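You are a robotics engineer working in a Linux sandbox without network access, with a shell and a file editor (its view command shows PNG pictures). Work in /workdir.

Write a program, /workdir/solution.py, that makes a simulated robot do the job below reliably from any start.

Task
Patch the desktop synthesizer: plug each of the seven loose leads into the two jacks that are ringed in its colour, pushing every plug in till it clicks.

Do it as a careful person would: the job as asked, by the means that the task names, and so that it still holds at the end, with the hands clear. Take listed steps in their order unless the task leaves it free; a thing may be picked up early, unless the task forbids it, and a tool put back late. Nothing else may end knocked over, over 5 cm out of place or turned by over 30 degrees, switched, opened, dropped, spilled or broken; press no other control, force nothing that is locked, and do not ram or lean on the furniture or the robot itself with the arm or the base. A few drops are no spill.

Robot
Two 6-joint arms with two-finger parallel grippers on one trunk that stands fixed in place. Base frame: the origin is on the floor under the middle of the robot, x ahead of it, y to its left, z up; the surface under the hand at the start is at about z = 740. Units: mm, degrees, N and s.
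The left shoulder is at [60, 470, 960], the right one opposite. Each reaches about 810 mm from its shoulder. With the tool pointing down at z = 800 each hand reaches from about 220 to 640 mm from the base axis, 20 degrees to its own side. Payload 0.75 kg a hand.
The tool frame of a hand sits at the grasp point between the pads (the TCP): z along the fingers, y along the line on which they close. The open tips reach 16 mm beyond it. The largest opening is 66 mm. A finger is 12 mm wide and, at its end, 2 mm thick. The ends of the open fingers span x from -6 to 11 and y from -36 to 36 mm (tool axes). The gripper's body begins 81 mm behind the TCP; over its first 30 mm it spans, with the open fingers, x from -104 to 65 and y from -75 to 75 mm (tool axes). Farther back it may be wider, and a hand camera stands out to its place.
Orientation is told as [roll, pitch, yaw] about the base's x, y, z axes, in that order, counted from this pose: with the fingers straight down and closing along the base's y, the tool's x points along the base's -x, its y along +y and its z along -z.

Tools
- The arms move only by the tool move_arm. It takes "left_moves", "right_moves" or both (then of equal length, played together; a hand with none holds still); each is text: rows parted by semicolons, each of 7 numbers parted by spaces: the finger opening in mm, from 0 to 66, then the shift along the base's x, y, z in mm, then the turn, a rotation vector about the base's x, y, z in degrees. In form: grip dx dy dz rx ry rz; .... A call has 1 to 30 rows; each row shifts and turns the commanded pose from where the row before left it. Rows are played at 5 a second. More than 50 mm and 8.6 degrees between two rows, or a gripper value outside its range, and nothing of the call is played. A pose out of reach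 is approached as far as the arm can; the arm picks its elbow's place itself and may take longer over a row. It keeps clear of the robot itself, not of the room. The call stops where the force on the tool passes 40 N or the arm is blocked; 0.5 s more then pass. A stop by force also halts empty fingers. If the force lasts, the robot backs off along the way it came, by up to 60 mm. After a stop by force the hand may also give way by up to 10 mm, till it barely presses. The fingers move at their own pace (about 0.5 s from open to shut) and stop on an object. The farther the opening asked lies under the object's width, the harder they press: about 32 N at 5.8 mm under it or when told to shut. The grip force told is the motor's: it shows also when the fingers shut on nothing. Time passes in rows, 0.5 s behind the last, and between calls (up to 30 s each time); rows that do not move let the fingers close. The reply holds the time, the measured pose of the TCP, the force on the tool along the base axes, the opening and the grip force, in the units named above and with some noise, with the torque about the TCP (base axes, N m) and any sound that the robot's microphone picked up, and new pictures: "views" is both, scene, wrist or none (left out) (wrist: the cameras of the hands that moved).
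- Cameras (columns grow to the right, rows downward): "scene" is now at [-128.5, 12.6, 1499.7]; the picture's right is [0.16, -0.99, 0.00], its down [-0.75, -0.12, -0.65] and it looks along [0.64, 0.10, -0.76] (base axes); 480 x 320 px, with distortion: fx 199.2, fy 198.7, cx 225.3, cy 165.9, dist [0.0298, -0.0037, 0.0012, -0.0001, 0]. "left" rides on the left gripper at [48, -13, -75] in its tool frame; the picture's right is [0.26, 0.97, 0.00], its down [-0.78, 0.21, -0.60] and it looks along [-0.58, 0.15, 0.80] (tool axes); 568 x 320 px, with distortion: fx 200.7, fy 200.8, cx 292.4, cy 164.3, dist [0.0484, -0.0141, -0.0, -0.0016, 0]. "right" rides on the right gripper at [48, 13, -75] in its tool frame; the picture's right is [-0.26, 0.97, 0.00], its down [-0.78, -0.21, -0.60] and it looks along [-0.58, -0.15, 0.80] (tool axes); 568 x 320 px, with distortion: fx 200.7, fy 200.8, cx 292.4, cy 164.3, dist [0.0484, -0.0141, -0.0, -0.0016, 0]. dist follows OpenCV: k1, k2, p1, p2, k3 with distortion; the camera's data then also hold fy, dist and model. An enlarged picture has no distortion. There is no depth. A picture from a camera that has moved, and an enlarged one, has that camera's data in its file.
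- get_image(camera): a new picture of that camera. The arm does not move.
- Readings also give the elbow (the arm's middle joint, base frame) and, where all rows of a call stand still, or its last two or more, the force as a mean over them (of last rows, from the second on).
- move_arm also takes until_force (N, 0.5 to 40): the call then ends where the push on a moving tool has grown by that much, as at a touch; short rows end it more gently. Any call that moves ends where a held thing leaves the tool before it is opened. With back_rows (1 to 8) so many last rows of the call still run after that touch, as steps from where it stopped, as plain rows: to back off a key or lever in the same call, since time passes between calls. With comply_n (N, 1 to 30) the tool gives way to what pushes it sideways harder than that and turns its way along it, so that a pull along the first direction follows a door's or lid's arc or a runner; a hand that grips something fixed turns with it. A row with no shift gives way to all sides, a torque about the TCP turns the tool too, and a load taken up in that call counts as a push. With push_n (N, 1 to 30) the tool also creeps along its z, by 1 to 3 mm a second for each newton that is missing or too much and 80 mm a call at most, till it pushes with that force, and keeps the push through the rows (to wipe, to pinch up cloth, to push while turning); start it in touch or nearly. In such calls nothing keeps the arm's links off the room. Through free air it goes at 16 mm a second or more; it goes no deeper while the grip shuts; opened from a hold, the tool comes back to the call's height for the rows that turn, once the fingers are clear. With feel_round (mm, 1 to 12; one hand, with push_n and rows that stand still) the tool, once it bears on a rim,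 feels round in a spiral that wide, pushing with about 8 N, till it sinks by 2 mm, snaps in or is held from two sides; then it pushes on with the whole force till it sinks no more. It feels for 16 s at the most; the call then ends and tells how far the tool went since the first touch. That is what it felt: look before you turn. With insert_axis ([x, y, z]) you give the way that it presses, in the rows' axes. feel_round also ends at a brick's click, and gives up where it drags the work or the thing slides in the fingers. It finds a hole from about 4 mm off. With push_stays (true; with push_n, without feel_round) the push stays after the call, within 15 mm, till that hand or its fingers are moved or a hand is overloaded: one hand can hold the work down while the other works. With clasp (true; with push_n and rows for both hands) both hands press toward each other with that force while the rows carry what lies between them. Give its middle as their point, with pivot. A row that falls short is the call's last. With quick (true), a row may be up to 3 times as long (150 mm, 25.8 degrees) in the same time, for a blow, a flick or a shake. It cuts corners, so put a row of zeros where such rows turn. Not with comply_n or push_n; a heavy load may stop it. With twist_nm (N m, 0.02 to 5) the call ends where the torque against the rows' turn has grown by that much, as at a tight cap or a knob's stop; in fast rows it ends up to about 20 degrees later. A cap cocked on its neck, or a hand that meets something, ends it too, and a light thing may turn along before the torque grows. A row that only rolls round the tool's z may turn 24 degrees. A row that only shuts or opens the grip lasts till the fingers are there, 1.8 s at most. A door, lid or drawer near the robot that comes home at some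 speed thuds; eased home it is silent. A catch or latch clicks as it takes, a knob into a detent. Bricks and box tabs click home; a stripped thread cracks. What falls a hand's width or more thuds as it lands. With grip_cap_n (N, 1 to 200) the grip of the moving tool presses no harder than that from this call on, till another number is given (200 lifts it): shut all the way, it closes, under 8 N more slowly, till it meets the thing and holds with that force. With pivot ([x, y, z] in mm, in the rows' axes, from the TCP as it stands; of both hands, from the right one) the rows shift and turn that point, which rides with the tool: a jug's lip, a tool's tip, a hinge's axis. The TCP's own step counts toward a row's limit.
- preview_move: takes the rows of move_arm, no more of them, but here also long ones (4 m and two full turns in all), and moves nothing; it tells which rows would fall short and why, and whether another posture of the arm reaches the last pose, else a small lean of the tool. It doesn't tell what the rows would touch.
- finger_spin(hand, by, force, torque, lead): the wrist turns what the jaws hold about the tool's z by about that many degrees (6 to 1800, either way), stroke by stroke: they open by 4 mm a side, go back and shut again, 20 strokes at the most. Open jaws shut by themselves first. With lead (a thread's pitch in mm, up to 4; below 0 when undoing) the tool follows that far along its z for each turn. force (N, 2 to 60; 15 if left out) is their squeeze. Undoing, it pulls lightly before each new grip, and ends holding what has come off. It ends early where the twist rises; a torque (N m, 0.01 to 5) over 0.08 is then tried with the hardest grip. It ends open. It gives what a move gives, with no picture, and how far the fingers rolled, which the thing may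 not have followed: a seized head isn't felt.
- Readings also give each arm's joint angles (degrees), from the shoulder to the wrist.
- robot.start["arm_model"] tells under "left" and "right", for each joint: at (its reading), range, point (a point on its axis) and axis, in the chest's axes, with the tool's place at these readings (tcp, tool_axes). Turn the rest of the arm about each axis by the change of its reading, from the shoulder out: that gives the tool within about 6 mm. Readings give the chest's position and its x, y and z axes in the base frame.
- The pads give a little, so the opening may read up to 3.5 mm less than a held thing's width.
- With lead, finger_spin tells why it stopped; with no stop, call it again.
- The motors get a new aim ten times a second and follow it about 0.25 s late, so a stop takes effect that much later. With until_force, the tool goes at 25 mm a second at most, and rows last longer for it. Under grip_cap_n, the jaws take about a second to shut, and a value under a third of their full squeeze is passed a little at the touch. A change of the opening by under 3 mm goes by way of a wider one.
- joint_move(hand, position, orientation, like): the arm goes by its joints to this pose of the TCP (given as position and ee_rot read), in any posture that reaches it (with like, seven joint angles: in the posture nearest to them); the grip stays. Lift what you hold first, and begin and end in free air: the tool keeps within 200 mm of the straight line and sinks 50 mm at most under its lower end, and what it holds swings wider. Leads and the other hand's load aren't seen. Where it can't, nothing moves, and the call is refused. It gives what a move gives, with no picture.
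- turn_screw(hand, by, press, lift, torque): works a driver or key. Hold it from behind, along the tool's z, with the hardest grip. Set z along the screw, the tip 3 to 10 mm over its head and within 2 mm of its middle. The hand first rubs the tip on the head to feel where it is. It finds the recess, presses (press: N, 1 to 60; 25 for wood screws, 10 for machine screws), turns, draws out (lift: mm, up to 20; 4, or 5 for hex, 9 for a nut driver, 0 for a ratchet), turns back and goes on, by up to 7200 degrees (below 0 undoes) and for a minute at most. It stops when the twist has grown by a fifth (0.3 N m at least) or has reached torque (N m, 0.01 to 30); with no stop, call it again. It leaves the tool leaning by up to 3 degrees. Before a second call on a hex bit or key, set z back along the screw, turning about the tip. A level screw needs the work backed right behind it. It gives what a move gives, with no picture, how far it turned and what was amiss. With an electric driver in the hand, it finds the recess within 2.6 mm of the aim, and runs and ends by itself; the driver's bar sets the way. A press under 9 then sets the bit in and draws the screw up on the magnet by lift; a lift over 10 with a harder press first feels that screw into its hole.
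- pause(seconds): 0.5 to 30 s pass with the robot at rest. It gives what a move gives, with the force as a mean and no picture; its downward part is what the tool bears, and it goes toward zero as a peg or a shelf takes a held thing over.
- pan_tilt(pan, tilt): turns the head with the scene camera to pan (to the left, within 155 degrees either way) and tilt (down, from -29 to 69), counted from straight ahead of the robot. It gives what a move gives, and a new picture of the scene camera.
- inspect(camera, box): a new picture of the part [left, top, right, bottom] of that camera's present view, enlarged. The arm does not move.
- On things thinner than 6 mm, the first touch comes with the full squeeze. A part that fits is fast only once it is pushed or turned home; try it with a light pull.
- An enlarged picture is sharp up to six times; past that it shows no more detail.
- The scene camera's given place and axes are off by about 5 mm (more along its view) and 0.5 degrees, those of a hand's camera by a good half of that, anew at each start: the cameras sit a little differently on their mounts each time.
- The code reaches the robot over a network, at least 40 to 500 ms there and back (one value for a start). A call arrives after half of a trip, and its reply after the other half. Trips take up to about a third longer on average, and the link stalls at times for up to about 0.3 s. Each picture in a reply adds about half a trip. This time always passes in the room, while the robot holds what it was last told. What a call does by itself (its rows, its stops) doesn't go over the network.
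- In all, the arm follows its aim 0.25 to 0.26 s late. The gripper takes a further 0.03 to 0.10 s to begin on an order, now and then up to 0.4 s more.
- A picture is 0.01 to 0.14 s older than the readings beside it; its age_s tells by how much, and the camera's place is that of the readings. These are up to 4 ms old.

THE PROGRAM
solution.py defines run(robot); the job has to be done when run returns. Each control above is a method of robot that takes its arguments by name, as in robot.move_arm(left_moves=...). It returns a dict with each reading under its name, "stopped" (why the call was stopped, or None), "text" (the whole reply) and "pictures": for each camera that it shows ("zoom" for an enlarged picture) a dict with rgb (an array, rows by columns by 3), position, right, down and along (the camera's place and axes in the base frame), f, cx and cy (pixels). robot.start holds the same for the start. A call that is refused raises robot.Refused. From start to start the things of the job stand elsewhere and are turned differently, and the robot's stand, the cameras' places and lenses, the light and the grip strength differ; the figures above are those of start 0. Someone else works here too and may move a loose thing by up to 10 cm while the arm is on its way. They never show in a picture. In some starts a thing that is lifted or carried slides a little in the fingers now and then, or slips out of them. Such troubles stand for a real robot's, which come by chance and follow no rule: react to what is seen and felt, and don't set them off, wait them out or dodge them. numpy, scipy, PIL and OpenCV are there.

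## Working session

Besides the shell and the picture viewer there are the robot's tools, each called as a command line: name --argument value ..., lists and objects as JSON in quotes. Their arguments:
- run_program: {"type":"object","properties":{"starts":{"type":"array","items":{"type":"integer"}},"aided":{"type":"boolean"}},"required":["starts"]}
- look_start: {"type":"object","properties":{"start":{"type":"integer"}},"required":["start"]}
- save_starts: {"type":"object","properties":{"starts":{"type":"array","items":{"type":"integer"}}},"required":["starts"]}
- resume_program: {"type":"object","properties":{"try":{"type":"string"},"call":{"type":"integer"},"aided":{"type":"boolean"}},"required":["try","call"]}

Start 0 reads:
time: 0.0
left_position: [325.4, 138.7, 1029.0]
left_ee_rot: [0.9, 0.8, -0.2]
left_ft_force: [-0.4, -0.7, -0.3]
left_wrist_torque: [-0.03, -0.05, -0.02]
left_finger_gap: 66.0
left_grip_force: 0.1
left_joint angles: [51.3, 13.6, 0.0, 78.0, 0.1, 89.6, 51.1]
left_elbow: [141.0, 369.9, 1237.2]
right_position: [371.7, -188.9, 984.8]
right_ee_rot: [-0.8, 0.9, 0.2]
right_ft_force: [-0.4, -0.2, 0.2]
right_wrist_torque: [-0.04, 0.05, -0.03]
right_finger_gap: 66.0
right_grip_force: 0.0
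right_joint angles: [42.0, 13.6, 0.0, 86.5, 0.0, 81.1, 41.8]
right_elbow: [155.2, -384.0, 1238.1]
chest position: [-0.0, 0.1, 959.9]
chest axes: [[1.0, -0.0002, 0.0], [0.0002, 1.0, 0.0], [0.0, 0.0, 1.0]]
head pan, tilt: [9.1, 49.8]
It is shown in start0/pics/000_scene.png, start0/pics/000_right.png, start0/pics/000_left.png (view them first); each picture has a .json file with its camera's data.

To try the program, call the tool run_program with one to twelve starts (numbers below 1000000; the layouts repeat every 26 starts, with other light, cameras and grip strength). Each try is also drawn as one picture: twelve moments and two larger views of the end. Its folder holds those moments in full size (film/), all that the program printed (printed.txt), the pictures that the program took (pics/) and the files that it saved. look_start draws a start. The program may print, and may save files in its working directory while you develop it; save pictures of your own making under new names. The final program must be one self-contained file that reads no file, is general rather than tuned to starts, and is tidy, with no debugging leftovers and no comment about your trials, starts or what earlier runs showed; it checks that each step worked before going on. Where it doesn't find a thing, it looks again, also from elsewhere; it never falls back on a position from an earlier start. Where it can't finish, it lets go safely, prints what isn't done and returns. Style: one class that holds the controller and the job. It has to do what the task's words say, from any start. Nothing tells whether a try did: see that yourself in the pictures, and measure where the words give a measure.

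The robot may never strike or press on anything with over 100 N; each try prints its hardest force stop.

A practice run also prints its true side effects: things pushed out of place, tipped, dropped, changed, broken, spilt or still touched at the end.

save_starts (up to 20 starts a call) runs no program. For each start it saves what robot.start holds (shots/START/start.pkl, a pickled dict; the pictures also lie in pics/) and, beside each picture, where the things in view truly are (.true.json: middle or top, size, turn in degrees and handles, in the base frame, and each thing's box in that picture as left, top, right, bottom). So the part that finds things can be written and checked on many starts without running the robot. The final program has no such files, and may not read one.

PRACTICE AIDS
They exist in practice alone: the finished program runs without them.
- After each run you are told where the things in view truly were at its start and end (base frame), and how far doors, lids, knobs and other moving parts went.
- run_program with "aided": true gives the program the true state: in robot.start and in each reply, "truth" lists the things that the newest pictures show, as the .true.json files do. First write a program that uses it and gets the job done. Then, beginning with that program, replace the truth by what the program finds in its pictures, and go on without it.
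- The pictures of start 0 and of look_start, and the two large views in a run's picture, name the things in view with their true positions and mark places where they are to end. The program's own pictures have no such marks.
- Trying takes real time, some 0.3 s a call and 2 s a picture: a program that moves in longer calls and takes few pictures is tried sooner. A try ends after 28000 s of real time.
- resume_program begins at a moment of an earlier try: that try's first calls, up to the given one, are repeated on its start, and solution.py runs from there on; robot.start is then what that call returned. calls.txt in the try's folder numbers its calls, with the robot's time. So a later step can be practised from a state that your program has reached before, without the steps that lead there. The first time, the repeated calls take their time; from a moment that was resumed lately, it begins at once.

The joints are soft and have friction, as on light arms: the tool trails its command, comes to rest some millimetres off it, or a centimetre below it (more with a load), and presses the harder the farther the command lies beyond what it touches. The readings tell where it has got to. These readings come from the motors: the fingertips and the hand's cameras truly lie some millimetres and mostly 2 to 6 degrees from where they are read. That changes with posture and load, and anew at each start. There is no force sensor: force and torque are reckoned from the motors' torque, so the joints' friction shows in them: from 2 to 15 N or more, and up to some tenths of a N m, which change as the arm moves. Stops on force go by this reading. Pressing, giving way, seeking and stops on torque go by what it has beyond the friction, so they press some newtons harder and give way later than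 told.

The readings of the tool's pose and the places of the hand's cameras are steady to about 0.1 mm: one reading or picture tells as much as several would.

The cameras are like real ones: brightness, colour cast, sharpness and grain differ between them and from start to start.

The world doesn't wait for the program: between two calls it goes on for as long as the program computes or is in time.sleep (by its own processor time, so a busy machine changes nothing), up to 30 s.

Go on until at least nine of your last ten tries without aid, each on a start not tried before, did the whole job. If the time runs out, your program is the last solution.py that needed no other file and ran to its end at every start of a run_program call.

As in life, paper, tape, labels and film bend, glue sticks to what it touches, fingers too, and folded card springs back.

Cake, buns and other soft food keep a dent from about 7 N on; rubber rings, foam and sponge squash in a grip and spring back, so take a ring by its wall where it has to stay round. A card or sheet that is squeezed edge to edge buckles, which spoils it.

```bash
cd /workdir; ls -laR . | head -50; cat start0/pics/*.json; nproc; free -g; python3 -c "import cv2, scipy, numpy, PIL; print(cv2.__version__, scipy.__version__, numpy.__version__, PIL.__version__)"; python3 --version; pip list 2>/dev/null
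```

```text
.:
total 16
drwxr-xr-x  4 agent agent 4096 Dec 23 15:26 .
drwxr-xr-x 22 root  root  4096 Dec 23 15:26 ..
drwxr-xr-x  2 agent agent 4096 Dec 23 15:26 pics
drwxr-xr-x  3 agent agent 4096 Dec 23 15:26 start0

./pics:
total 8
drwxr-xr-x 2 agent agent 4096 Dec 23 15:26 .
drwxr-xr-x 4 agent agent 4096 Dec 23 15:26 ..

./start0:
total 12
drwxr-xr-x 3 agent agent 4096 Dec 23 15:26 .
drwxr-xr-x 4 agent agent 4096 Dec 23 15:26 ..
drwxr-xr-x 2 agent agent 4096 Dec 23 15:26 pics

./start0/pics:
total 848
drwxr-xr-x 2 agent agent   4096 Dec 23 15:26 .
drwxr-xr-x 3 agent agent   4096 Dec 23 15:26 ..
-rw-r--r-- 1 agent agent    272 Jan  1  1970 000_left.json
-rw-r--r-- 1 agent agent 294824 Jan  1  1970 000_left.png
-rw-r--r-- 1 agent agent    276 Jan  1  1970 000_right.json
-rw-r--r-- 1 agent agent 303728 Jan  1  1970 000_right.png
-rw-r--r-- 1 agent agent    274 Jan  1  1970 000_scene.json
-rw-r--r-- 1 agent agent 243229 Jan  1  1970 000_scene.png
{"position": [277.6, 124.8, 1104.1], "right": [-0.255, 0.9668, 0.0189], "down": [0.7847, 0.1955, 0.5882], "along": [0.5649, 0.1649, -0.8085], "f": 200.7, "cx": 292.4, "cy": 164.3, "fy": 200.8, "dist": [0.0484, -0.0141, -0.0, -0.0016, 0], "model": "radial", "age_s": 0.046}{"position": [324.5, -175.4, 1060.9], "right": [0.2506, 0.9679, -0.0181], "down": [0.7866, -0.1927, 0.5867], "along": [0.5644, -0.1614, -0.8096], "f": 200.7, "cx": 292.4, "cy": 164.3, "fy": 200.8, "dist": [0.0484, -0.0141, -0.0, -0.0016, 0], "model": "radial", "age_s": 0.024}{"position": [-128.5, 12.6, 1499.7], "right": [0.1582, -0.9874, 0.0], "down": [-0.754, -0.1208, -0.6456], "along": [0.6375, 0.1022, -0.7637], "f": 199.2, "cx": 225.3, "cy": 165.9, "fy": 198.7, "dist": [0.0298, -0.0037, 0.0012, -0.0001, 0], "model": "radial", "age_s": 0.027}2
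               total        used        free      shared  buff/cache   available
Mem:               3           0           3           0           0           3
Swap:              0           0           0
4.12.0 1.16.1 2.3.5 12.3.0
Python 3.13.15
```

View /workdir/start0/pics/000_scene.png

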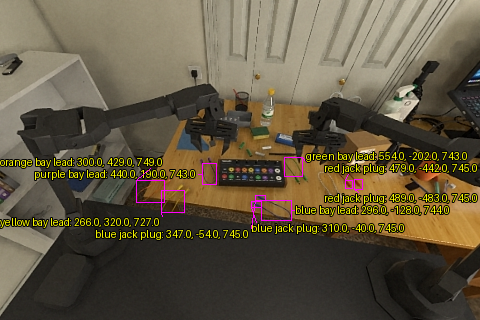

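View /workdir/start0/pics/000_right.png

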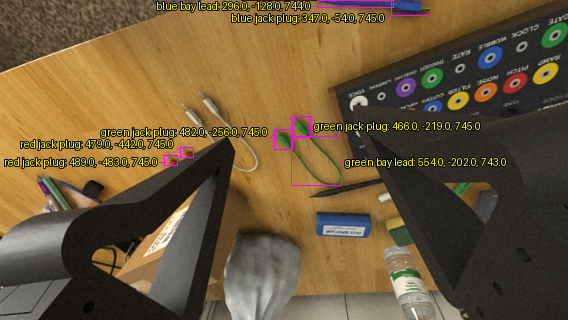

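View /workdir/start0/pics/000_left.png

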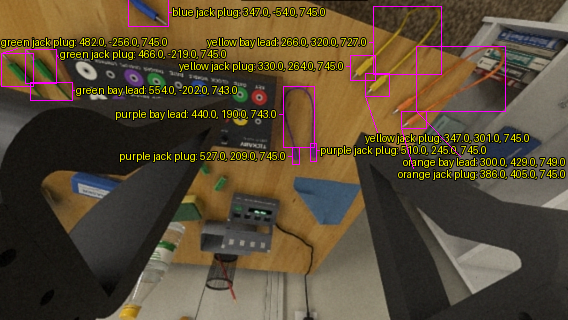

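save_starts --starts '[0,1,2,3,4,5,6,7,8,9,10,11,12,13,14,15,16,17,18,19]'

```text
shots/0: start.pkl, pics/000_scene.true.json, pics/000_right.true.json, pics/000_left.true.json
shots/1: start.pkl, pics/000_scene.true.json, pics/000_right.true.json, pics/000_left.true.json
shots/2: start.pkl, pics/000_scene.true.json, pics/000_right.true.json, pics/000_left.true.json
shots/3: start.pkl, pics/000_scene.true.json, pics/000_right.true.json, pics/000_left.true.json
shots/4: start.pkl, pics/000_scene.true.json, pics/000_right.true.json, pics/000_left.true.json
shots/5: start.pkl, pics/000_scene.true.json, pics/000_right.true.json, pics/000_left.true.json
shots/6: start.pkl, pics/000_scene.true.json, pics/000_right.true.json, pics/000_left.true.json
shots/7: start.pkl, pics/000_scene.true.json, pics/000_right.true.json, pics/000_left.true.json
shots/8: start.pkl, pics/000_scene.true.json, pics/000_right.true.json, pics/000_left.true.json
shots/9: start.pkl, pics/000_scene.true.json, pics/000_right.true.json, pics/000_left.true.json
shots/10: start.pkl, pics/000_scene.true.json, pics/000_right.true.json, pics/000_left.true.json
shots/11: start.pkl, pics/000_scene.true.json, pics/000_right.true.json, pics/000_left.true.json
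shots/12: start.pkl, pics/000_scene.true.json, pics/000_right.true.json, pics/000_left.true.json
shots/13: start.pkl, pics/000_scene.true.json, pics/000_right.true.json, pics/000_left.true.json
shots/14: start.pkl, pics/000_scene.true.json, pics/000_right.true.json, pics/000_left.true.json
shots/15: start.pkl, pics/000_scene.true.json, pics/000_right.true.json, pics/000_left.true.json
shots/16: start.pkl, pics/000_scene.true.json, pics/000_right.true.json, pics/000_left.true.json
shots/17: start.pkl, pics/000_scene.true.json, pics/000_right.true.json, pics/000_left.true.json
shots/18: start.pkl, pics/000_scene.true.json, pics/000_right.true.json, pics/000_left.true.json
shots/19: start.pkl, pics/000_scene.true.json, pics/000_right.true.json, pics/000_left.true.json
```

look_start --start 1

```text
time: 0.0
left_position: [388.7, 151.5, 964.0]
left_ee_rot: [0.8, 0.8, -0.2]
left_ft_force: [0.9, -0.8, -0.1]
left_wrist_torque: [-0.01, 0.03, -0.04]
left_finger_gap: 66.1
left_grip_force: 0.1
left_joint angles: [44.1, 21.8, 0.0, 78.4, 0.0, 81.0, 43.9]
left_elbow: [180.0, 354.0, 1216.9]
right_position: [314.2, -161.2, 1028.6]
right_ee_rot: [-0.9, 0.8, 0.2]
right_ft_force: [-0.2, 0.4, 0.2]
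right_wrist_torque: [0.02, -0.05, 0.01]
right_finger_gap: 66.1
right_grip_force: 0.0
right_joint angles: [50.5, 8.9, 0.0, 84.7, 0.1, 87.7, 50.2]
right_elbow: [126.9, -389.1, 1247.0]
chest position: [0.1, -0.1, 960.1]
chest axes: [[1.0, -0.0002, 0.0], [0.0002, 1.0, 0.0], [0.0, 0.0, 1.0]]
head pan, tilt: [-10.6, 64.6]
pictures: runs/002_start1/pics/000_scene.png, runs/002_start1/pics/000_right.png, runs/002_start1/pics/000_left.png
```

```bash
cd /workdir; cat shots/0/pics/000_scene.true.json; echo; cat shots/0/pics/000_left.true.json | head -50; python3 -c "
import pickle
d=pickle.load(open('shots/0/start.pkl','rb'))
for k,v in d.items():
    if k=='pictures':
        for c,p in v.items(): print(c,{kk:(vv if kk!='rgb' else vv.shape) for kk,vv in p.items()})
    else: print(k,repr(v))
"
```

```text
{"time_s": 0.0, "things": [{"name": "red jack plug", "centre": [489.0, -483.0, 745.0], "size": [10.0, 12.0, 47.0], "yaw": -162.0, "tilt": 90, "foot_top_z": [740.0, 751.0], "box": [354, 179, 362, 189]}, {"name": "red jack plug", "centre": [479.0, -442.0, 745.0], "size": [10.0, 12.0, 47.0], "yaw": -123.0, "tilt": 90, "foot_top_z": [740.0, 750.0], "box": [345, 180, 352, 188]}, {"name": "yellow bay lead", "centre": [266.0, 320.0, 727.0], "corners": [[327.0, 310.0, 745.0], [231.0, 352.0, 713.0], [229.0, 340.0, 693.0], [310.0, 274.0, 745.0]], "top_z": 746.0, "box": [161, 190, 184, 212]}, {"name": "yellow jack plug", "centre": [347.0, 301.0, 745.0], "size": [10.0, 12.0, 47.0], "yaw": -32.0, "tilt": 90, "foot_top_z": [740.0, 750.0]}, {"name": "yellow jack plug", "centre": [330.0, 264.0, 745.0], "size": [10.0, 12.0, 47.0], "yaw": 157.0, "tilt": 90, "foot_top_z": [740.0, 751.0]}, {"name": "green bay lead", "centre": [554.0, -202.0, 743.0], "corners": [[607.0, -190.0, 742.0], [595.0, -167.0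, 742.0], [486.0, -210.0, 745.0], [502.0, -247.0, 745.0]], "top_z": 745.0, "box": [284, 157, 302, 176]}, {"name": "green jack plug", "centre": [482.0, -256.0, 745.0], "size": [10.0, 12.0, 47.0], "yaw": -172.0, "tilt": 90, "foot_top_z": [740.0, 750.0]}, {"name": "green jack plug", "centre": [466.0, -219.0, 745.0], "size": [10.0, 12.0, 47.0], "yaw": -166.0, "tilt": 90, "foot_top_z": [740.0, 750.0]}, {"name": "blue bay lead", "centre": [296.0, -128.0, 744.0], "corners": [[339.0, -75.0, 745.0], [302.0, -60.0, 745.0], [263.0, -170.0, 745.0], [291.0, -180.0, 742.0]], "top_z": 746.0, "box": [261, 200, 291, 220]}, {"name": "blue jack plug", "centre": [310.0, -40.0, 745.0], "size": [10.0, 12.0, 47.0], "yaw": 30.0, "tilt": 90, "foot_top_z": [740.0, 750.0], "box": [251, 201, 261, 207]}, {"name": "blue jack plug", "centre": [347.0, -54.0, 745.0], "size": [10.0, 12.0, 47.0], "yaw": 44.0, "tilt": 90, "foot_top_z": [740.0, 750.0], "box": [255, 195, 265, 200]}, {"name": "purple bay lead", "centre": [440.0, 190.0, 743.0], "corners": [[507.0, 199.0, 745.0], [490.0, 235.0, 745.0], [389.0, 187.0, 742.0], [400.0, 156.0, 742.0]], "top_z": 745.0, "box": [202, 163, 216, 184]}, {"name": "purple jack plug", "centre": [510.0, 245.0, 745.0], "size": [10.0, 12.0, 47.0], "yaw": 2.0, "tilt": 90, "foot_top_z": [740.0, 750.0]}, {"name": "purple jack plug", "centre": [527.0, 209.0, 745.0], "size": [10.0, 12.0, 47.0], "yaw": 14.0, "tilt": 90, "foot_top_z": [740.0, 750.0]}, {"name": "orange bay lead", "centre": [300.0, 429.0, 749.0], "corners": [[367.0, 415.0, 745.0], [258.0, 463.0, 758.0], [250.0, 444.0, 742.0], [348.0, 380.0, 745.0]], "top_z": 763.0, "box": [136, 180, 164, 202]}, {"name": "orange jack plug", "centre": [386.0, 405.0, 745.0], "size": [10.0, 12.0, 47.0], "yaw": -62.0, "tilt": 90, "foot_top_z":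 [740.0, 750.0]}]}
{"time_s": 0.0, "things": [{"name": "red jack plug", "centre": [489.0, -483.0, 745.0], "size": [10.0, 12.0, 47.0], "yaw": -162.0, "tilt": 90, "foot_top_z": [740.0, 751.0]}, {"name": "red jack plug", "centre": [479.0, -442.0, 745.0], "size": [10.0, 12.0, 47.0], "yaw": -123.0, "tilt": 90, "foot_top_z": [740.0, 750.0]}, {"name": "yellow bay lead", "centre": [266.0, 320.0, 727.0], "corners": [[327.0, 310.0, 745.0], [231.0, 352.0, 713.0], [229.0, 340.0, 693.0], [310.0, 274.0, 745.0]], "top_z": 746.0, "box": [373, 6, 441, 74]}, {"name": "yellow jack plug", "centre": [347.0, 301.0, 745.0], "size": [10.0, 12.0, 47.0], "yaw": -32.0, "tilt": 90, "foot_top_z": [740.0, 750.0], "box": [365, 73, 389, 96]}, {"name": "yellow jack plug", "centre": [330.0, 264.0, 745.0], "size": [10.0, 12.0, 47.0], "yaw": 157.0, "tilt": 90, "foot_top_z": [740.0, 751.0], "box": [350, 55, 375, 80]}, {"name": "green bay lead", "centre": [554.0, -202.0, 743.0], "corners": [[607.0, -190.0, 742.0], [595.0, -167.0, 742.0], [486.0, -210.0, 745.0], [502.0, -247.0, 745.0]], "top_z": 745.0, "box": [30, 82, 72, 100]}, {"name": "green jack plug", "centre": [482.0, -256.0, 745.0], "size": [10.0, 12.0, 47.0], "yaw": -172.0, "tilt": 90, "foot_top_z": [740.0, 750.0], "box": [1, 53, 33, 86]}, {"name": "green jack plug", "centre": [466.0, -219.0, 745.0], "size": [10.0, 12.0, 47.0], "yaw": -166.0, "tilt": 90, "foot_top_z": [740.0, 750.0], "box": [25, 49, 56, 83]}, {"name": "blue bay lead", "centre": [296.0, -128.0, 744.0], "corners": [[339.0, -75.0, 745.0], [302.0, -60.0, 745.0], [263.0, -170.0, 745.0], [291.0, -180.0, 742.0]], "top_z": 746.0}, {"name": "blue jack plug", "centre": [310.0, -40.0, 745.0], "size": [10.0, 12.0, 47.0], "yaw": 30.0, "tilt": 90, "foot_top_z": [740.0, 750.0]}, {"name": "blue jack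 plug", "centre": [347.0, -54.0, 745.0], "size": [10.0, 12.0, 47.0], "yaw": 44.0, "tilt": 90, "foot_top_z": [740.0, 750.0], "box": [128, -2, 168, 26]}, {"name": "purple bay lead", "centre": [440.0, 190.0, 743.0], "corners": [[507.0, 199.0, 745.0], [490.0, 235.0, 745.0], [389.0, 187.0, 742.0], [400.0, 156.0, 742.0]], "top_z": 745.0, "box": [283, 86, 314, 147]}, {"name": "purple jack plug", "centre": [510.0, 245.0, 745.0], "size": [10.0, 12.0, 47.0], "yaw": 2.0, "tilt": 90, "foot_top_z": [740.0, 750.0], "box": [310, 143, 316, 161]}, {"name": "purple jack plug", "centre": [527.0, 209.0, 745.0], "size": [10.0, 12.0, 47.0], "yaw": 14.0, "tilt": 90, "foot_top_z": [740.0, 750.0], "box": [292, 147, 299, 164]}, {"name": "orange bay lead", "centre": [300.0, 429.0, 749.0], "corners": [[367.0, 415.0, 745.0], [258.0, 463.0, 758.0], [250.0, 444.0, 742.0], [348.0, 380.0, 745.0]], "top_z": 763.0, "box": [416, 46, 505, 111]}, {"name": "orange jack plug", "centre": [386.0, 405.0, 745.0], "size": [10.0, 12.0, 47.0], "yaw": -62.0, "tilt": 90, "foot_top_z": [740.0, 750.0], "box": [401, 111, 426, 128]}]}stopped None
text 'time: 0.0\nleft_position: [325.4, 138.7, 1029.0]\nleft_ee_rot: [0.9, 0.8, -0.2]\nleft_ft_force: [-0.4, -0.7, -0.3]\nleft_wrist_torque: [-0.03, -0.05, -0.02]\nleft_finger_gap: 66.0\nleft_grip_force: 0.1\nleft_joint angles: [51.3, 13.6, 0.0, 78.0, 0.1, 89.6, 51.1]\nleft_elbow: [141.0, 369.9, 1237.2]\nright_position: [371.7, -188.9, 984.8]\nright_ee_rot: [-0.8, 0.9, 0.2]\nright_ft_force: [-0.4, -0.2, 0.2]\nright_wrist_torque: [-0.04, 0.05, -0.03]\nright_finger_gap: 66.0\nright_grip_force: 0.0\nright_joint angles: [42.0, 13.6, 0.0, 86.5, 0.0, 81.1, 41.8]\nright_elbow: [155.2, -384.0, 1238.1]\nchest position: [-0.0, 0.1, 959.9]\nchest axes: [[1.0, -0.0002, 0.0], [0.0002, 1.0, 0.0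], [0.0, 0.0, 1.0]]\nhead pan, tilt: [9.1, 49.8]'
time 0.0
left_position [325.4, 138.7, 1029.0]
left_ee_rot [0.9, 0.8, -0.2]
left_ft_force [-0.4, -0.7, -0.3]
left_wrist_torque [-0.03, -0.05, -0.02]
left_finger_gap 66.0
left_grip_force 0.1
left_joint angles [51.3, 13.6, 0.0, 78.0, 0.1, 89.6, 51.1]
left_elbow [141.0, 369.9, 1237.2]
right_position [371.7, -188.9, 984.8]
right_ee_rot [-0.8, 0.9, 0.2]
right_ft_force [-0.4, -0.2, 0.2]
right_wrist_torque [-0.04, 0.05, -0.03]
right_finger_gap 66.0
right_grip_force 0.0
right_joint angles [42.0, 13.6, 0.0, 86.5, 0.0, 81.1, 41.8]
right_elbow [155.2, -384.0, 1238.1]
chest position [-0.0, 0.1, 959.9]
chest axes [[1.0, -0.0002, 0.0], [0.0002, 1.0, 0.0], [0.0, 0.0, 1.0]]
head pan, tilt [9.1, 49.8]
scene {'position': array([-128.5,   12.6, 1499.7]), 'right': array([ 0.1582, -0.9874,  0.    ]), 'down': array([-0.754 , -0.1208, -0.6456]), 'along': array([ 0.6375,  0.1022, -0.7637]), 'f': 199.2, 'cx': 225.3, 'cy': 165.9, 'fy': 198.7, 'dist': array([ 0.0298, -0.0037,  0.0012, -0.0001,  0.    ]), 'model': 'radial', 'age_s': 0.027, 'rgb': (320, 480, 3)}
right {'position': array([ 324.5, -175.4, 1060.9]), 'right': array([ 0.2506,  0.9679, -0.0181]), 'down': array([ 0.7866, -0.1927,  0.5867]), 'along': array([ 0.5644, -0.1614, -0.8096]), 'f': 200.7, 'cx': 292.4, 'cy': 164.3, 'fy': 200.8, 'dist': array([ 0.0484, -0.0141, -0.    , -0.0016,  0.    ]), 'model': 'radial', 'age_s': 0.024, 'rgb': (320, 568, 3)}
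left {'position': array([ 277.6,  124.8, 1104.1]), 'right': array([-0.255 ,  0.9668,  0.0189]), 'down': array([0.7847, 0.1955, 0.5882]), 'along': array([ 0.5649,  0.1649, -0.8085]), 'f': 200.7, 'cx': 292.4, 'cy': 164.3, 'fy': 200.8, 'dist': array([ 0.0484, -0.0141, -0.    , -0.0016,  0.    ]), 'model': 'radial', 'age_s': 0.046, 'rgb': (320, 568, 3)}
arm_model {'left': {'at': [51.28, 13.65, 0.0, 77.99, 0.07, 89.59, 51.06], 'range': [[-175.0, 175.0], [-104.0, 70.0], [0.0, 0.0], [2.0, 178.0], [-175.0, 175.0], [-105.0, 126.0], [-175.0, 175.0]], 'point': [[60.0, 470.0, -48.0], [60.0, 470.0, 0.0], [60.0, 470.0, 0.0], [140.5, 369.6, 277.5], [265.5, 213.6, 271.8], [328.1, 135.7, 268.9], [326.6, 137.3, 164.2]], 'axis': [[0.0, 0.0, -1.0], [0.7802, 0.6256, 0.0], [0.0, 0.0, 0.0], [0.7802, 0.6256, 0.0], [-0.6253, 0.7799, 0.0286], [0.7802, 0.6256, -0.0011], [0.0143, -0.016, 0.9998]], 'slides': [False, False, False, False, False, False, False], 'tcp': [325.3, 138.9, 69.2], 'tool_axes': [[-0.9999, 0.0029, 0.0135], [0.0031, 0.9999, 0.0159], [-0.0135, 0.016, -0.9998]]}, 'right': {'at': [42.03, 13.63, 0.0, 86.52, 0.01, 81.07, 41.77], 'range': [[-175.0, 175.0], [-104.0, 70.0], [0.0, 0.0], [2.0, 178.0], [-175.0, 175.0], [-105.0, 126.0], [-175.0, 175.0]], 'point': [[60.0, -470.0, -48.1], [60.0, -470.0, 0.0], [60.0, -470.0, 0.0], [155.5, -383.9, 277.5], [301.8, -252.1, 242.3], [374.9, -186.2, 224.6], [373.2, -187.7, 119.9]], 'axis': [[0.0, 0.0, 1.0], [-0.6695, 0.7428, 0.0], [0.0, 0.0, 0.0], [-0.6695, 0.7428, 0.0], [0.7312, 0.659, -0.1763], [-0.6694, 0.7429, 0.0002], [-0.0159, -0.0141, -0.9998]], 'slides': [False, False, False, False, False, False, False], 'tcp': [371.8, -189.0, 24.9], 'tool_axes': [[-0.9999, -0.0036, 0.0152], [-0.0038, 0.9999, -0.014], [-0.0151, -0.0141, -0.9998]]}}
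```

save_starts --starts '[20,21,22,23,24,25]'

```text
shots/20: start.pkl, pics/000_scene.true.json, pics/000_right.true.json, pics/000_left.true.json
shots/21: start.pkl, pics/000_scene.true.json, pics/000_right.true.json, pics/000_left.true.json
shots/22: start.pkl, pics/000_scene.true.json, pics/000_right.true.json, pics/000_left.true.json
shots/23: start.pkl, pics/000_scene.true.json, pics/000_right.true.json, pics/000_left.true.json
shots/24: start.pkl, pics/000_scene.true.json, pics/000_right.true.json, pics/000_left.true.json
shots/25: start.pkl, pics/000_scene.true.json, pics/000_right.true.json, pics/000_left.true.json
```

View /workdir/runs/002_start1/pics/000_scene.png

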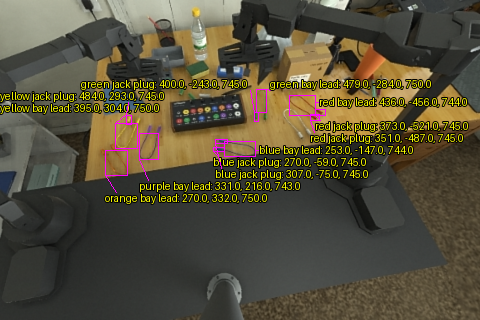

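```bash
cd /workdir; mkdir -p tools tmp; cat > tools/mont.py <<'E'
import pickle, numpy as np, cv2, json
for g in range(3):
    ims=[]
    for s in range(g*9,min(26,g*9+9)):
        d=pickle.load(open(f'shots/{s}/start.pkl','rb'))
        im=d['pictures']['scene']['rgb'][:,:,::-1].copy()
        cv2.putText(im,str(s),(5,20),0,0.7,(0,255,255),2)
        ims.append(im)
    while len(ims)<9: ims.append(ims[0]*0)
    cv2.imwrite(f'tmp/m{g}.png',np.vstack([np.hstack(ims[i*3:i*3+3]) for i in range(3)]))
names=set()
for s in range(26):
    T={}
    for c in ['scene','left','right']:
        for t in json.load(open(f'shots/{s}/pics/000_{c}.true.json'))['things']:
            names.add(t['name'])
            if 'plug' in t['name']: T[(t['name'].split()[0],tuple(t['centre']))]=t['yaw']
            elif 'lead' not in t['name']: print(t)
    print(s,' '.join(f"{k[0][:2]}({k[1][0]:.0f},{k[1][1]:.0f},{k[1][2]:.0f})" for k,v in T.items()))
print(names)
E
python3 tools/mont.py
```

```text
0 re(489,-483,745) re(479,-442,745) ye(347,301,745) ye(330,264,745) gr(482,-256,745) gr(466,-219,745) bl(310,-40,745) bl(347,-54,745) pu(510,245,745) pu(527,209,745) or(386,405,745)
1 re(373,-521,745) re(351,-487,745) ye(484,293,745) ye(470,255,745) gr(389,-281,745) gr(400,-243,745) bl(270,-59,745) bl(307,-75,745) pu(420,208,745) pu(408,170,745)
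2 re(362,-452,745) re(358,-412,745) ye(363,351,745) ye(372,312,745) gr(355,-186,745) gr(368,-148,745) bl(332,68,745) bl(369,83,745) pu(470,267,745) pu(484,230,745)
3 re(444,-434,746) re(456,-392,745) ye(400,345,745) ye(391,306,745) gr(449,-328,745) gr(449,-288,745) bl(330,113,745) bl(362,90,745) pu(457,228,745) pu(458,188,745)
4 re(365,-565,745) re(385,-530,745) ye(542,245,745) gr(474,-386,745) gr(469,-347,745) bl(327,-36,745) bl(366,-26,745) pu(360,149,745) pu(359,109,745) or(368,312,745)
5 re(312,-495,745) re(299,-457,745) ye(486,332,745) ye(492,293,745) gr(415,-266,745) gr(398,-230,745) bl(256,7,745) bl(295,17,745) pu(347,213,745) pu(353,174,745)
6 re(396,-550,745) re(380,-514,745) ye(575,236,745) ye(571,197,745) gr(394,-363,745) gr(385,-325,745) bl(351,-65,745) bl(391,-64,745) pu(558,114,745) pu(553,74,745)
7 re(342,-564,745) re(355,-526,745) ye(546,254,745) gr(438,-381,745) gr(429,-342,745) bl(305,-47,745) bl(345,-47,745) pu(439,170,745) pu(416,138,745) or(412,358,745)
8 re(335,-543,745) re(324,-505,745) ye(447,249,745) ye(447,209,745) gr(364,-296,745) gr(384,-261,745) bl(309,-116,745) bl(349,-113,745) pu(341,72,745) pu(340,32,745)
9 re(471,-469,745) re(464,-429,745) ye(499,334,745) ye(523,302,745) gr(444,-304,745) gr(454,-247,745) bl(316,114,745) bl(354,100,745) pu(325,207,745) pu(322,167,745)
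10 re(359,-385,745) re(352,-345,745) ye(536,346,745) ye(537,306,745) gr(453,-175,745) gr(455,-136,745) bl(353,126,745) pu(463,374,745) pu(450,326,745) or(455,510,745)
11 re(381,-458,745) re(371,-419,745) ye(477,359,745) ye(475,320,745) gr(447,-243,745) gr(439,-204,745) bl(267,10,745) bl(305,-4,745) pu(273,231,745) pu(267,192,745) or(466,439,745)
12 re(360,-518,745) re(362,-478,745) ye(495,312,745) ye(483,274,745) gr(349,-250,745) gr(347,-210,745) bl(254,-19,745) bl(293,-23,745) pu(353,222,745) pu(353,182,745)
13 re(546,-541,745) re(533,-503,745) ye(589,258,745) ye(596,218,745) gr(480,-329,745) gr(503,-296,745) bl(367,-138,745) bl(406,-129,745) pu(483,130,745) pu(502,95,745) or(485,322,745)
14 re(452,-625,745) re(434,-589,745) ye(576,170,745) ye(591,133,745) gr(373,-417,745) gr(369,-377,745) bl(352,-24,745) bl(392,-21,745) pu(398,91,745) pu(388,52,745)
15 re(328,-447,745) re(334,-408,745) ye(474,254,745) ye(470,214,745) gr(417,-242,745) gr(401,-206,745) bl(258,29,745) bl(298,34,745) pu(368,288,745) pu(369,248,745)
16 re(390,-442,745) re(403,-404,745) ye(579,260,745) ye(577,220,745) gr(399,-274,745) gr(395,-234,745) bl(381,134,745) bl(420,143,745) pu(396,232,745) pu(400,192,745)
17 re(430,-485,745) re(439,-446,745) ye(444,254,745) gr(468,-270,745) gr(489,-235,745) bl(353,-41,745) bl(392,-35,745) pu(559,228,745) pu(549,189,745)
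18 re(398,-408,745) re(432,-381,745) ye(536,345,745) ye(536,305,745) gr(434,-243,745) gr(456,-209,745) bl(314,-11,745) bl(353,-15,745) pu(513,261,745) pu(522,222,745)
19 re(324,-620,745) re(312,-581,745) ye(433,160,745) ye(439,120,745) gr(370,-349,745) gr(372,-309,745) bl(250,-19,745) pu(321,123,745) pu(305,86,745) or(402,288,745)
20 re(409,-574,745) re(394,-537,745) ye(520,217,745) ye(536,181,745) gr(352,-353,745) gr(337,-316,745) bl(313,-63,745) bl(353,-63,745) pu(357,72,745) pu(353,32,745)
21 re(394,-488,745) re(406,-450,745) ye(526,224,745) ye(534,185,745) gr(336,-310,745) gr(340,-270,745) bl(321,41,745) bl(360,38,745) pu(451,221,745) pu(450,193,745)
22 re(311,-460,745) re(294,-423,745) ye(470,364,745) ye(454,328,745) gr(299,-206,745) gr(289,-167,745) bl(251,42,745) bl(291,42,745) pu(397,276,745) pu(386,237,745)
23 re(368,-475,745) re(363,-435,745) ye(336,358,745) ye(332,318,745) gr(354,-282,745) gr(356,-242,745) pu(473,303,745) pu(473,263,745) or(375,457,745) or(362,419,745)
24 re(383,-420,745) re(389,-381,745) ye(540,388,745) gr(324,-195,745) gr(326,-155,745) bl(321,56,745) bl(360,46,745) pu(436,329,745) pu(456,295,745) or(385,476,745)
25 re(324,-537,745) re(324,-497,745) ye(534,205,745) ye(544,166,745) gr(357,-337,745) gr(342,-300,745) bl(329,-162,745) bl(366,-179,745) pu(365,153,745) pu(380,116,745)
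{'red jack plug', 'blue bay lead', 'purple jack plug', 'orange bay lead', 'orange jack plug', 'white bay lead', 'blue jack plug', 'yellow bay lead', 'red bay lead', 'yellow jack plug', 'green bay lead', 'green jack plug', 'purple bay lead'}
```

View /workdir/tmp/m0.png

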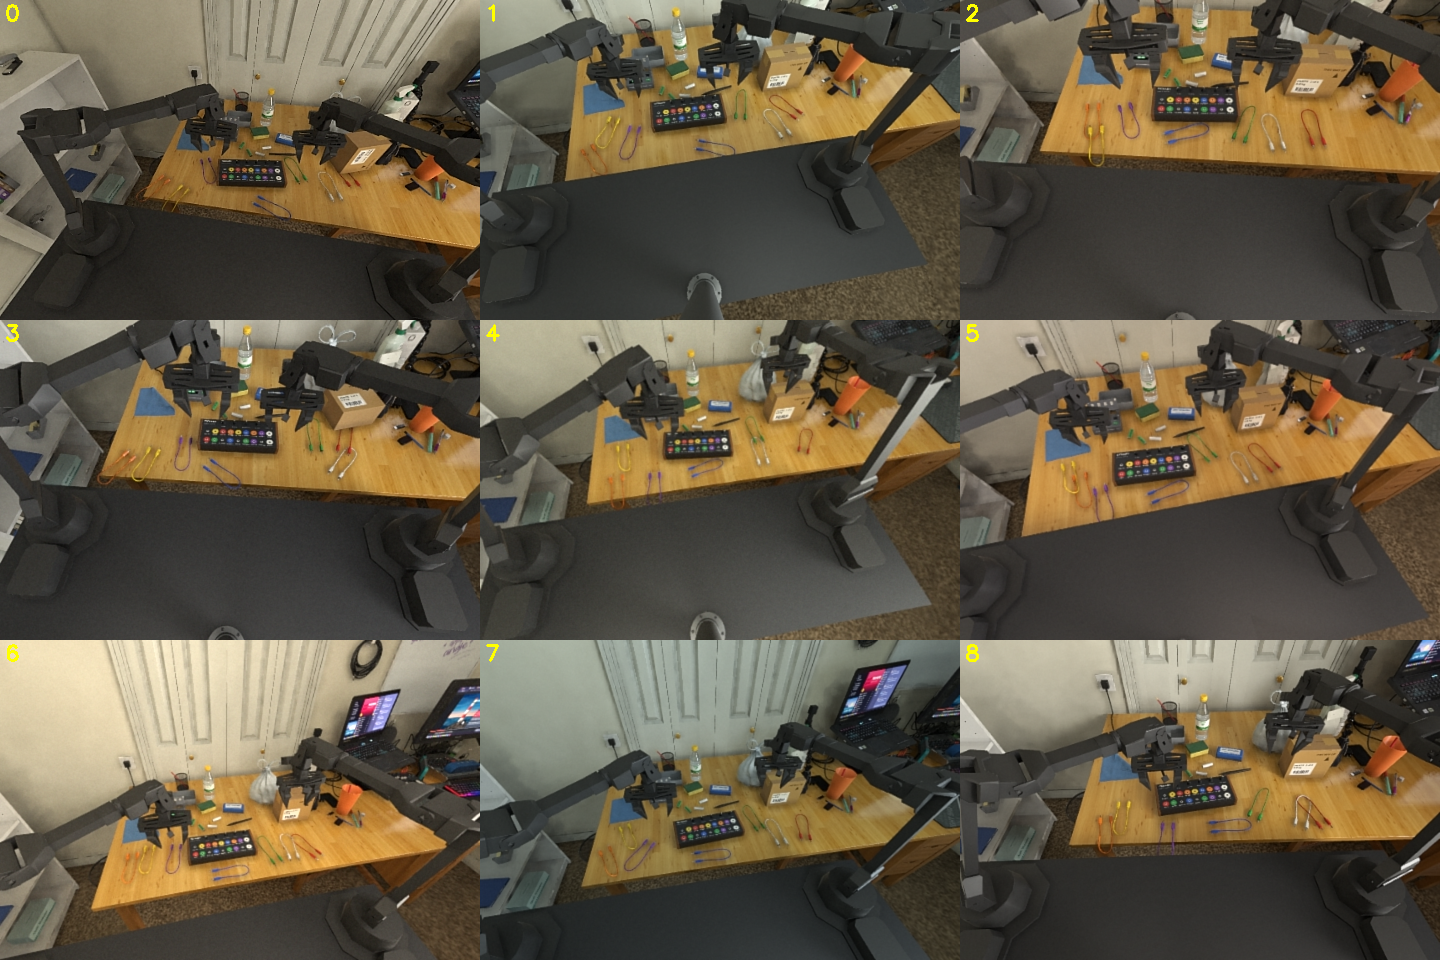

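View /workdir/tmp/m1.png

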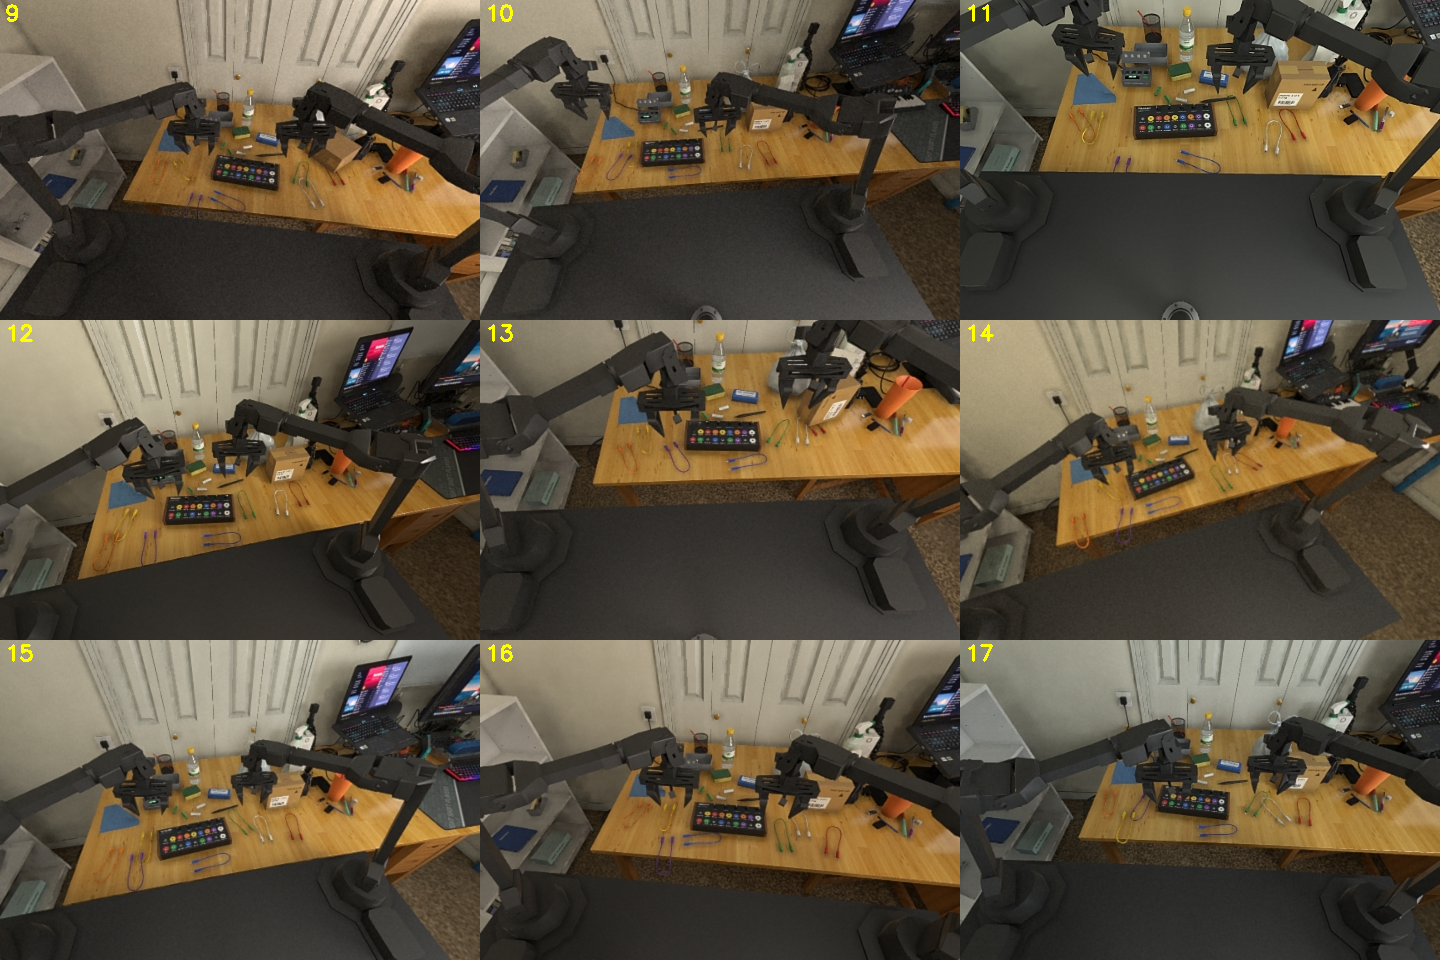

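View /workdir/tmp/m2.png

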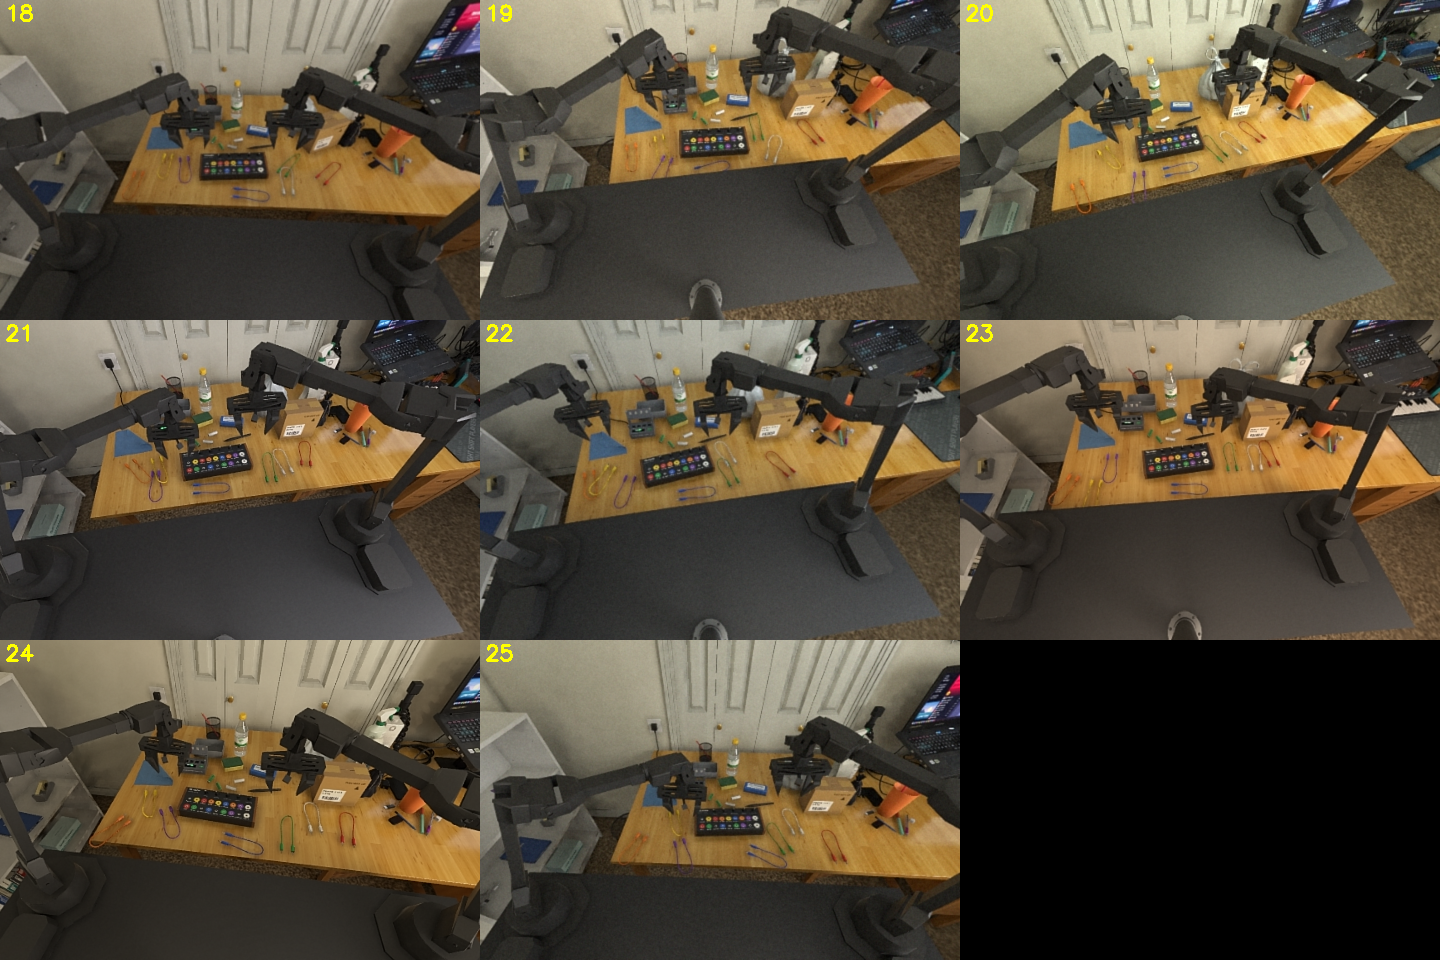

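```bash
cd /workdir; cat > solution.py <<'E'
import numpy as np, pickle, time
def run(robot):
    s=robot.start
    print(s.keys())
    print(s.get('truth'))
    print([m for m in dir(robot) if not m.startswith('_')])
    out=[]
    r=robot.move_arm(left_moves='66 0 40 0 0 0 0;'*6+'66 0 0 0 0 0 0', right_moves='66 0 -40 10 0 0 0;'*6+'66 0 0 0 0 0 0',views='both')
    print(r['text']); print(r.keys())
    r=robot.pan_tilt(pan=0,tilt=52)
    print(r['text'])
    c=r['pictures']['scene']
    def proj(P):
        d=np.array(P)-c['position']
        z=d@c['along']
        return c['cx']+c['f']*(d@c['right'])/z, c['cy']+c['f']*(d@c['down'])/z
    for P in [(470,0,770),(400,250,745),(480,-330,745),(320,-80,745)]:
        u,v=proj(P)
        t=time.time()
        r=robot.inspect(camera='scene',box=[int(u-40),int(v-27),int(u+40),int(v+27)])
        print(time.time()-t, r['text'], {k:(v if k!='rgb' else v.shape) for k,v in r['pictures']['zoom'].items()})
        print(r.keys())
    r=robot.move_arm(left_moves='66 10 -47 -16 0 0 0;'*8+'66 0 0 0 0 0 0',views='wrist')
    print(r['text']); print(r.get('truth'))
    r=robot.inspect(camera='left',box=[140,0,424,160])
    print(r['text'], {k:(v if k!='rgb' else v.shape) for k,v in r['pictures']['zoom'].items()})
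    r=robot.move_arm(left_moves='0 0 0 0 0 0 0;'*4,views='both')
    print(r['text'])
    r=robot.inspect(camera='left',box=[200,100,380,280])
    print(r['text'], {k:(v if k!='rgb' else v.shape) for k,v in r['pictures']['zoom'].items()})
E
```

```text
(no output)
```

run_program --starts '[0]' --aided true

```text
start 0: the program crashed; ended at 4 s after 7 calls; force stops 0; side effects: none; picture: runs/004_start0/film.png
truly, at the start (base frame, mm): red jack plug middle [489.0, -483.0, 745.0], turned -162.0 degrees; red jack plug middle [479.0, -442.0, 745.0], turned -123.0 degrees; yellow bay lead middle [266.0, 320.0, 727.0]; yellow jack plug middle [347.0, 301.0, 745.0], turned -32.0 degrees; yellow jack plug middle [330.0, 264.0, 745.0], turned 157.0 degrees; green bay lead middle [554.0, -202.0, 743.0]; green jack plug middle [482.0, -256.0, 745.0], turned -172.0 degrees; green jack plug middle [466.0, -219.0, 745.0], turned -166.0 degrees; blue bay lead middle [296.0, -128.0, 744.0]; blue jack plug middle [310.0, -40.0, 745.0], turned 30.0 degrees; blue jack plug middle [347.0, -54.0, 745.0], turned 44.0 degrees; purple bay lead middle [440.0, 190.0, 743.0]; purple jack plug middle [510.0, 245.0, 745.0], turned 2.0 degrees; purple jack plug middle [527.0, 209.0, 745.0], turned 14.0 degrees; orange bay lead middle [300.0, 429.0, 749.0]; orange jack plug middle [386.0, 405.0, 745.0], turned -62.0 degrees
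truly, at the end (base frame, mm): red bay lead middle [565.0, -430.0, 743.0]; red jack plug middle [489.0, -483.0, 745.0], turned -162.0 degrees; red jack plug middle [479.0, -442.0, 745.0], turned -123.0 degrees; yellow bay lead middle [266.0, 320.0, 727.0]; yellow jack plug middle [347.0, 301.0, 745.0], turned -32.0 degrees; yellow jack plug middle [330.0, 264.0, 745.0], turned 157.0 degrees; green bay lead middle [554.0, -202.0, 743.0]; green jack plug middle [482.0, -256.0, 745.0], turned -172.0 degrees; green jack plug middle [466.0, -219.0, 745.0], turned -166.0 degrees; blue bay lead middle [296.0, -128.0, 744.0]; blue jack plug middle [310.0, -40.0, 745.0], turned 30.0 degrees; blue jack plug middle [347.0, -54.0, 745.0], turned 44.0 degrees; purple bay lead middle [440.0, 190.0, 743.0]; orange bay lead middle [300.0, 429.0, 749.0]; orange jack plug middle [386.0, 405.0, 745.0], turned -62.0 degrees; orange jack plug middle [367.0, 370.0, 745.0], turned -74.0 degrees
, 0.1, 959.9]
chest axes: [[1.0, 0.0, 0.0], [0.0, 1.0, 0.0], [0.0, 0.0, 1.0]]
head pan, tilt: [0.0, 51.9]
0.6410913467407227 5.92 times; it has an f, cx and cy of its own {'position': array([-129.6,   -0. , 1496.8]), 'right': array([-6.e-04, -1.e+00,  0.e+00]), 'down': array([-7.869e-01,  5.000e-04, -6.170e-01]), 'along': array([ 6.170e-01, -4.000e-04, -7.869e-01]), 'f': 1179.0, 'cx': 241.8, 'cy': 194.9, 'age_s': 0.041, 'rgb': (320, 480, 3)}
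dict_keys(['stopped', 'text', '5.92 times; it has an f, cx and cy of its own', 'truth', 'pictures'])
0.6784195899963379 5.92 times; it has an f, cx and cy of its own {'position': array([-129.6,   -0. , 1496.8]), 'right': array([-6.e-04, -1.e+00,  0.e+00]), 'down': array([-7.869e-01,  5.000e-04, -6.170e-01]), 'along': array([ 6.170e-01, -4.000e-04, -7.869e-01]), 'f': 1179.0, 'cx': 559.4, 'cy': 100.1, 'age_s': 0.04, 'rgb': (320, 480, 3)}
dict_keys(['stopped', 'text', '5.92 times; it has an f, cx and cy of its own', 'truth', 'pictures'])
0.6467099189758301 5.92 times; it has an f, cx and cy of its own {'position': array([-129.6,   -0. , 1496.8]), 'right': array([-6.e-04, -1.e+00,  0.e+00]), 'down': array([-7.869e-01,  5.000e-04, -6.170e-01]), 'along': array([ 6.170e-01, -4.000e-04, -7.869e-01]), 'f': 1179.0, 'cx': -158.0, 'cy': 183.1, 'age_s': 0.029, 'rgb': (320, 480, 3)}
dict_keys(['stopped', 'text', '5.92 times; it has an f, cx and cy of its own', 'truth', 'pictures'])
0.5456898212432861 5.93 times; it has an f, cx and cy of its own {'position': array([-129.6,   -0. , 1496.8]), 'right': array([-6.e-04, -1.e+00,  0.e+00]), 'down': array([-7.869e-01,  5.000e-04, -6.170e-01]), 'along': array([ 6.170e-01, -4.000e-04, -7.869e-01]), 'f': 1180.8, 'cx': 135.4, 'cy': 11.2, 'age_s': 0.018, 'rgb': (320, 480, 3)}
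dict_keys(['stopped', 'text', '5.93 times; it has an f, cx and cy of its own', 'truth', 'pictures'])
Traceback (most recent call last):
  File "solution.py", line 23, in run
    r=robot.move_arm(left_moves='66 10 -47 -16 0 0 0;'*8+'66 0 0 0 0 0 0',views='wrist')
Refused: row 1 steps farther than a row can; nothing moved
```

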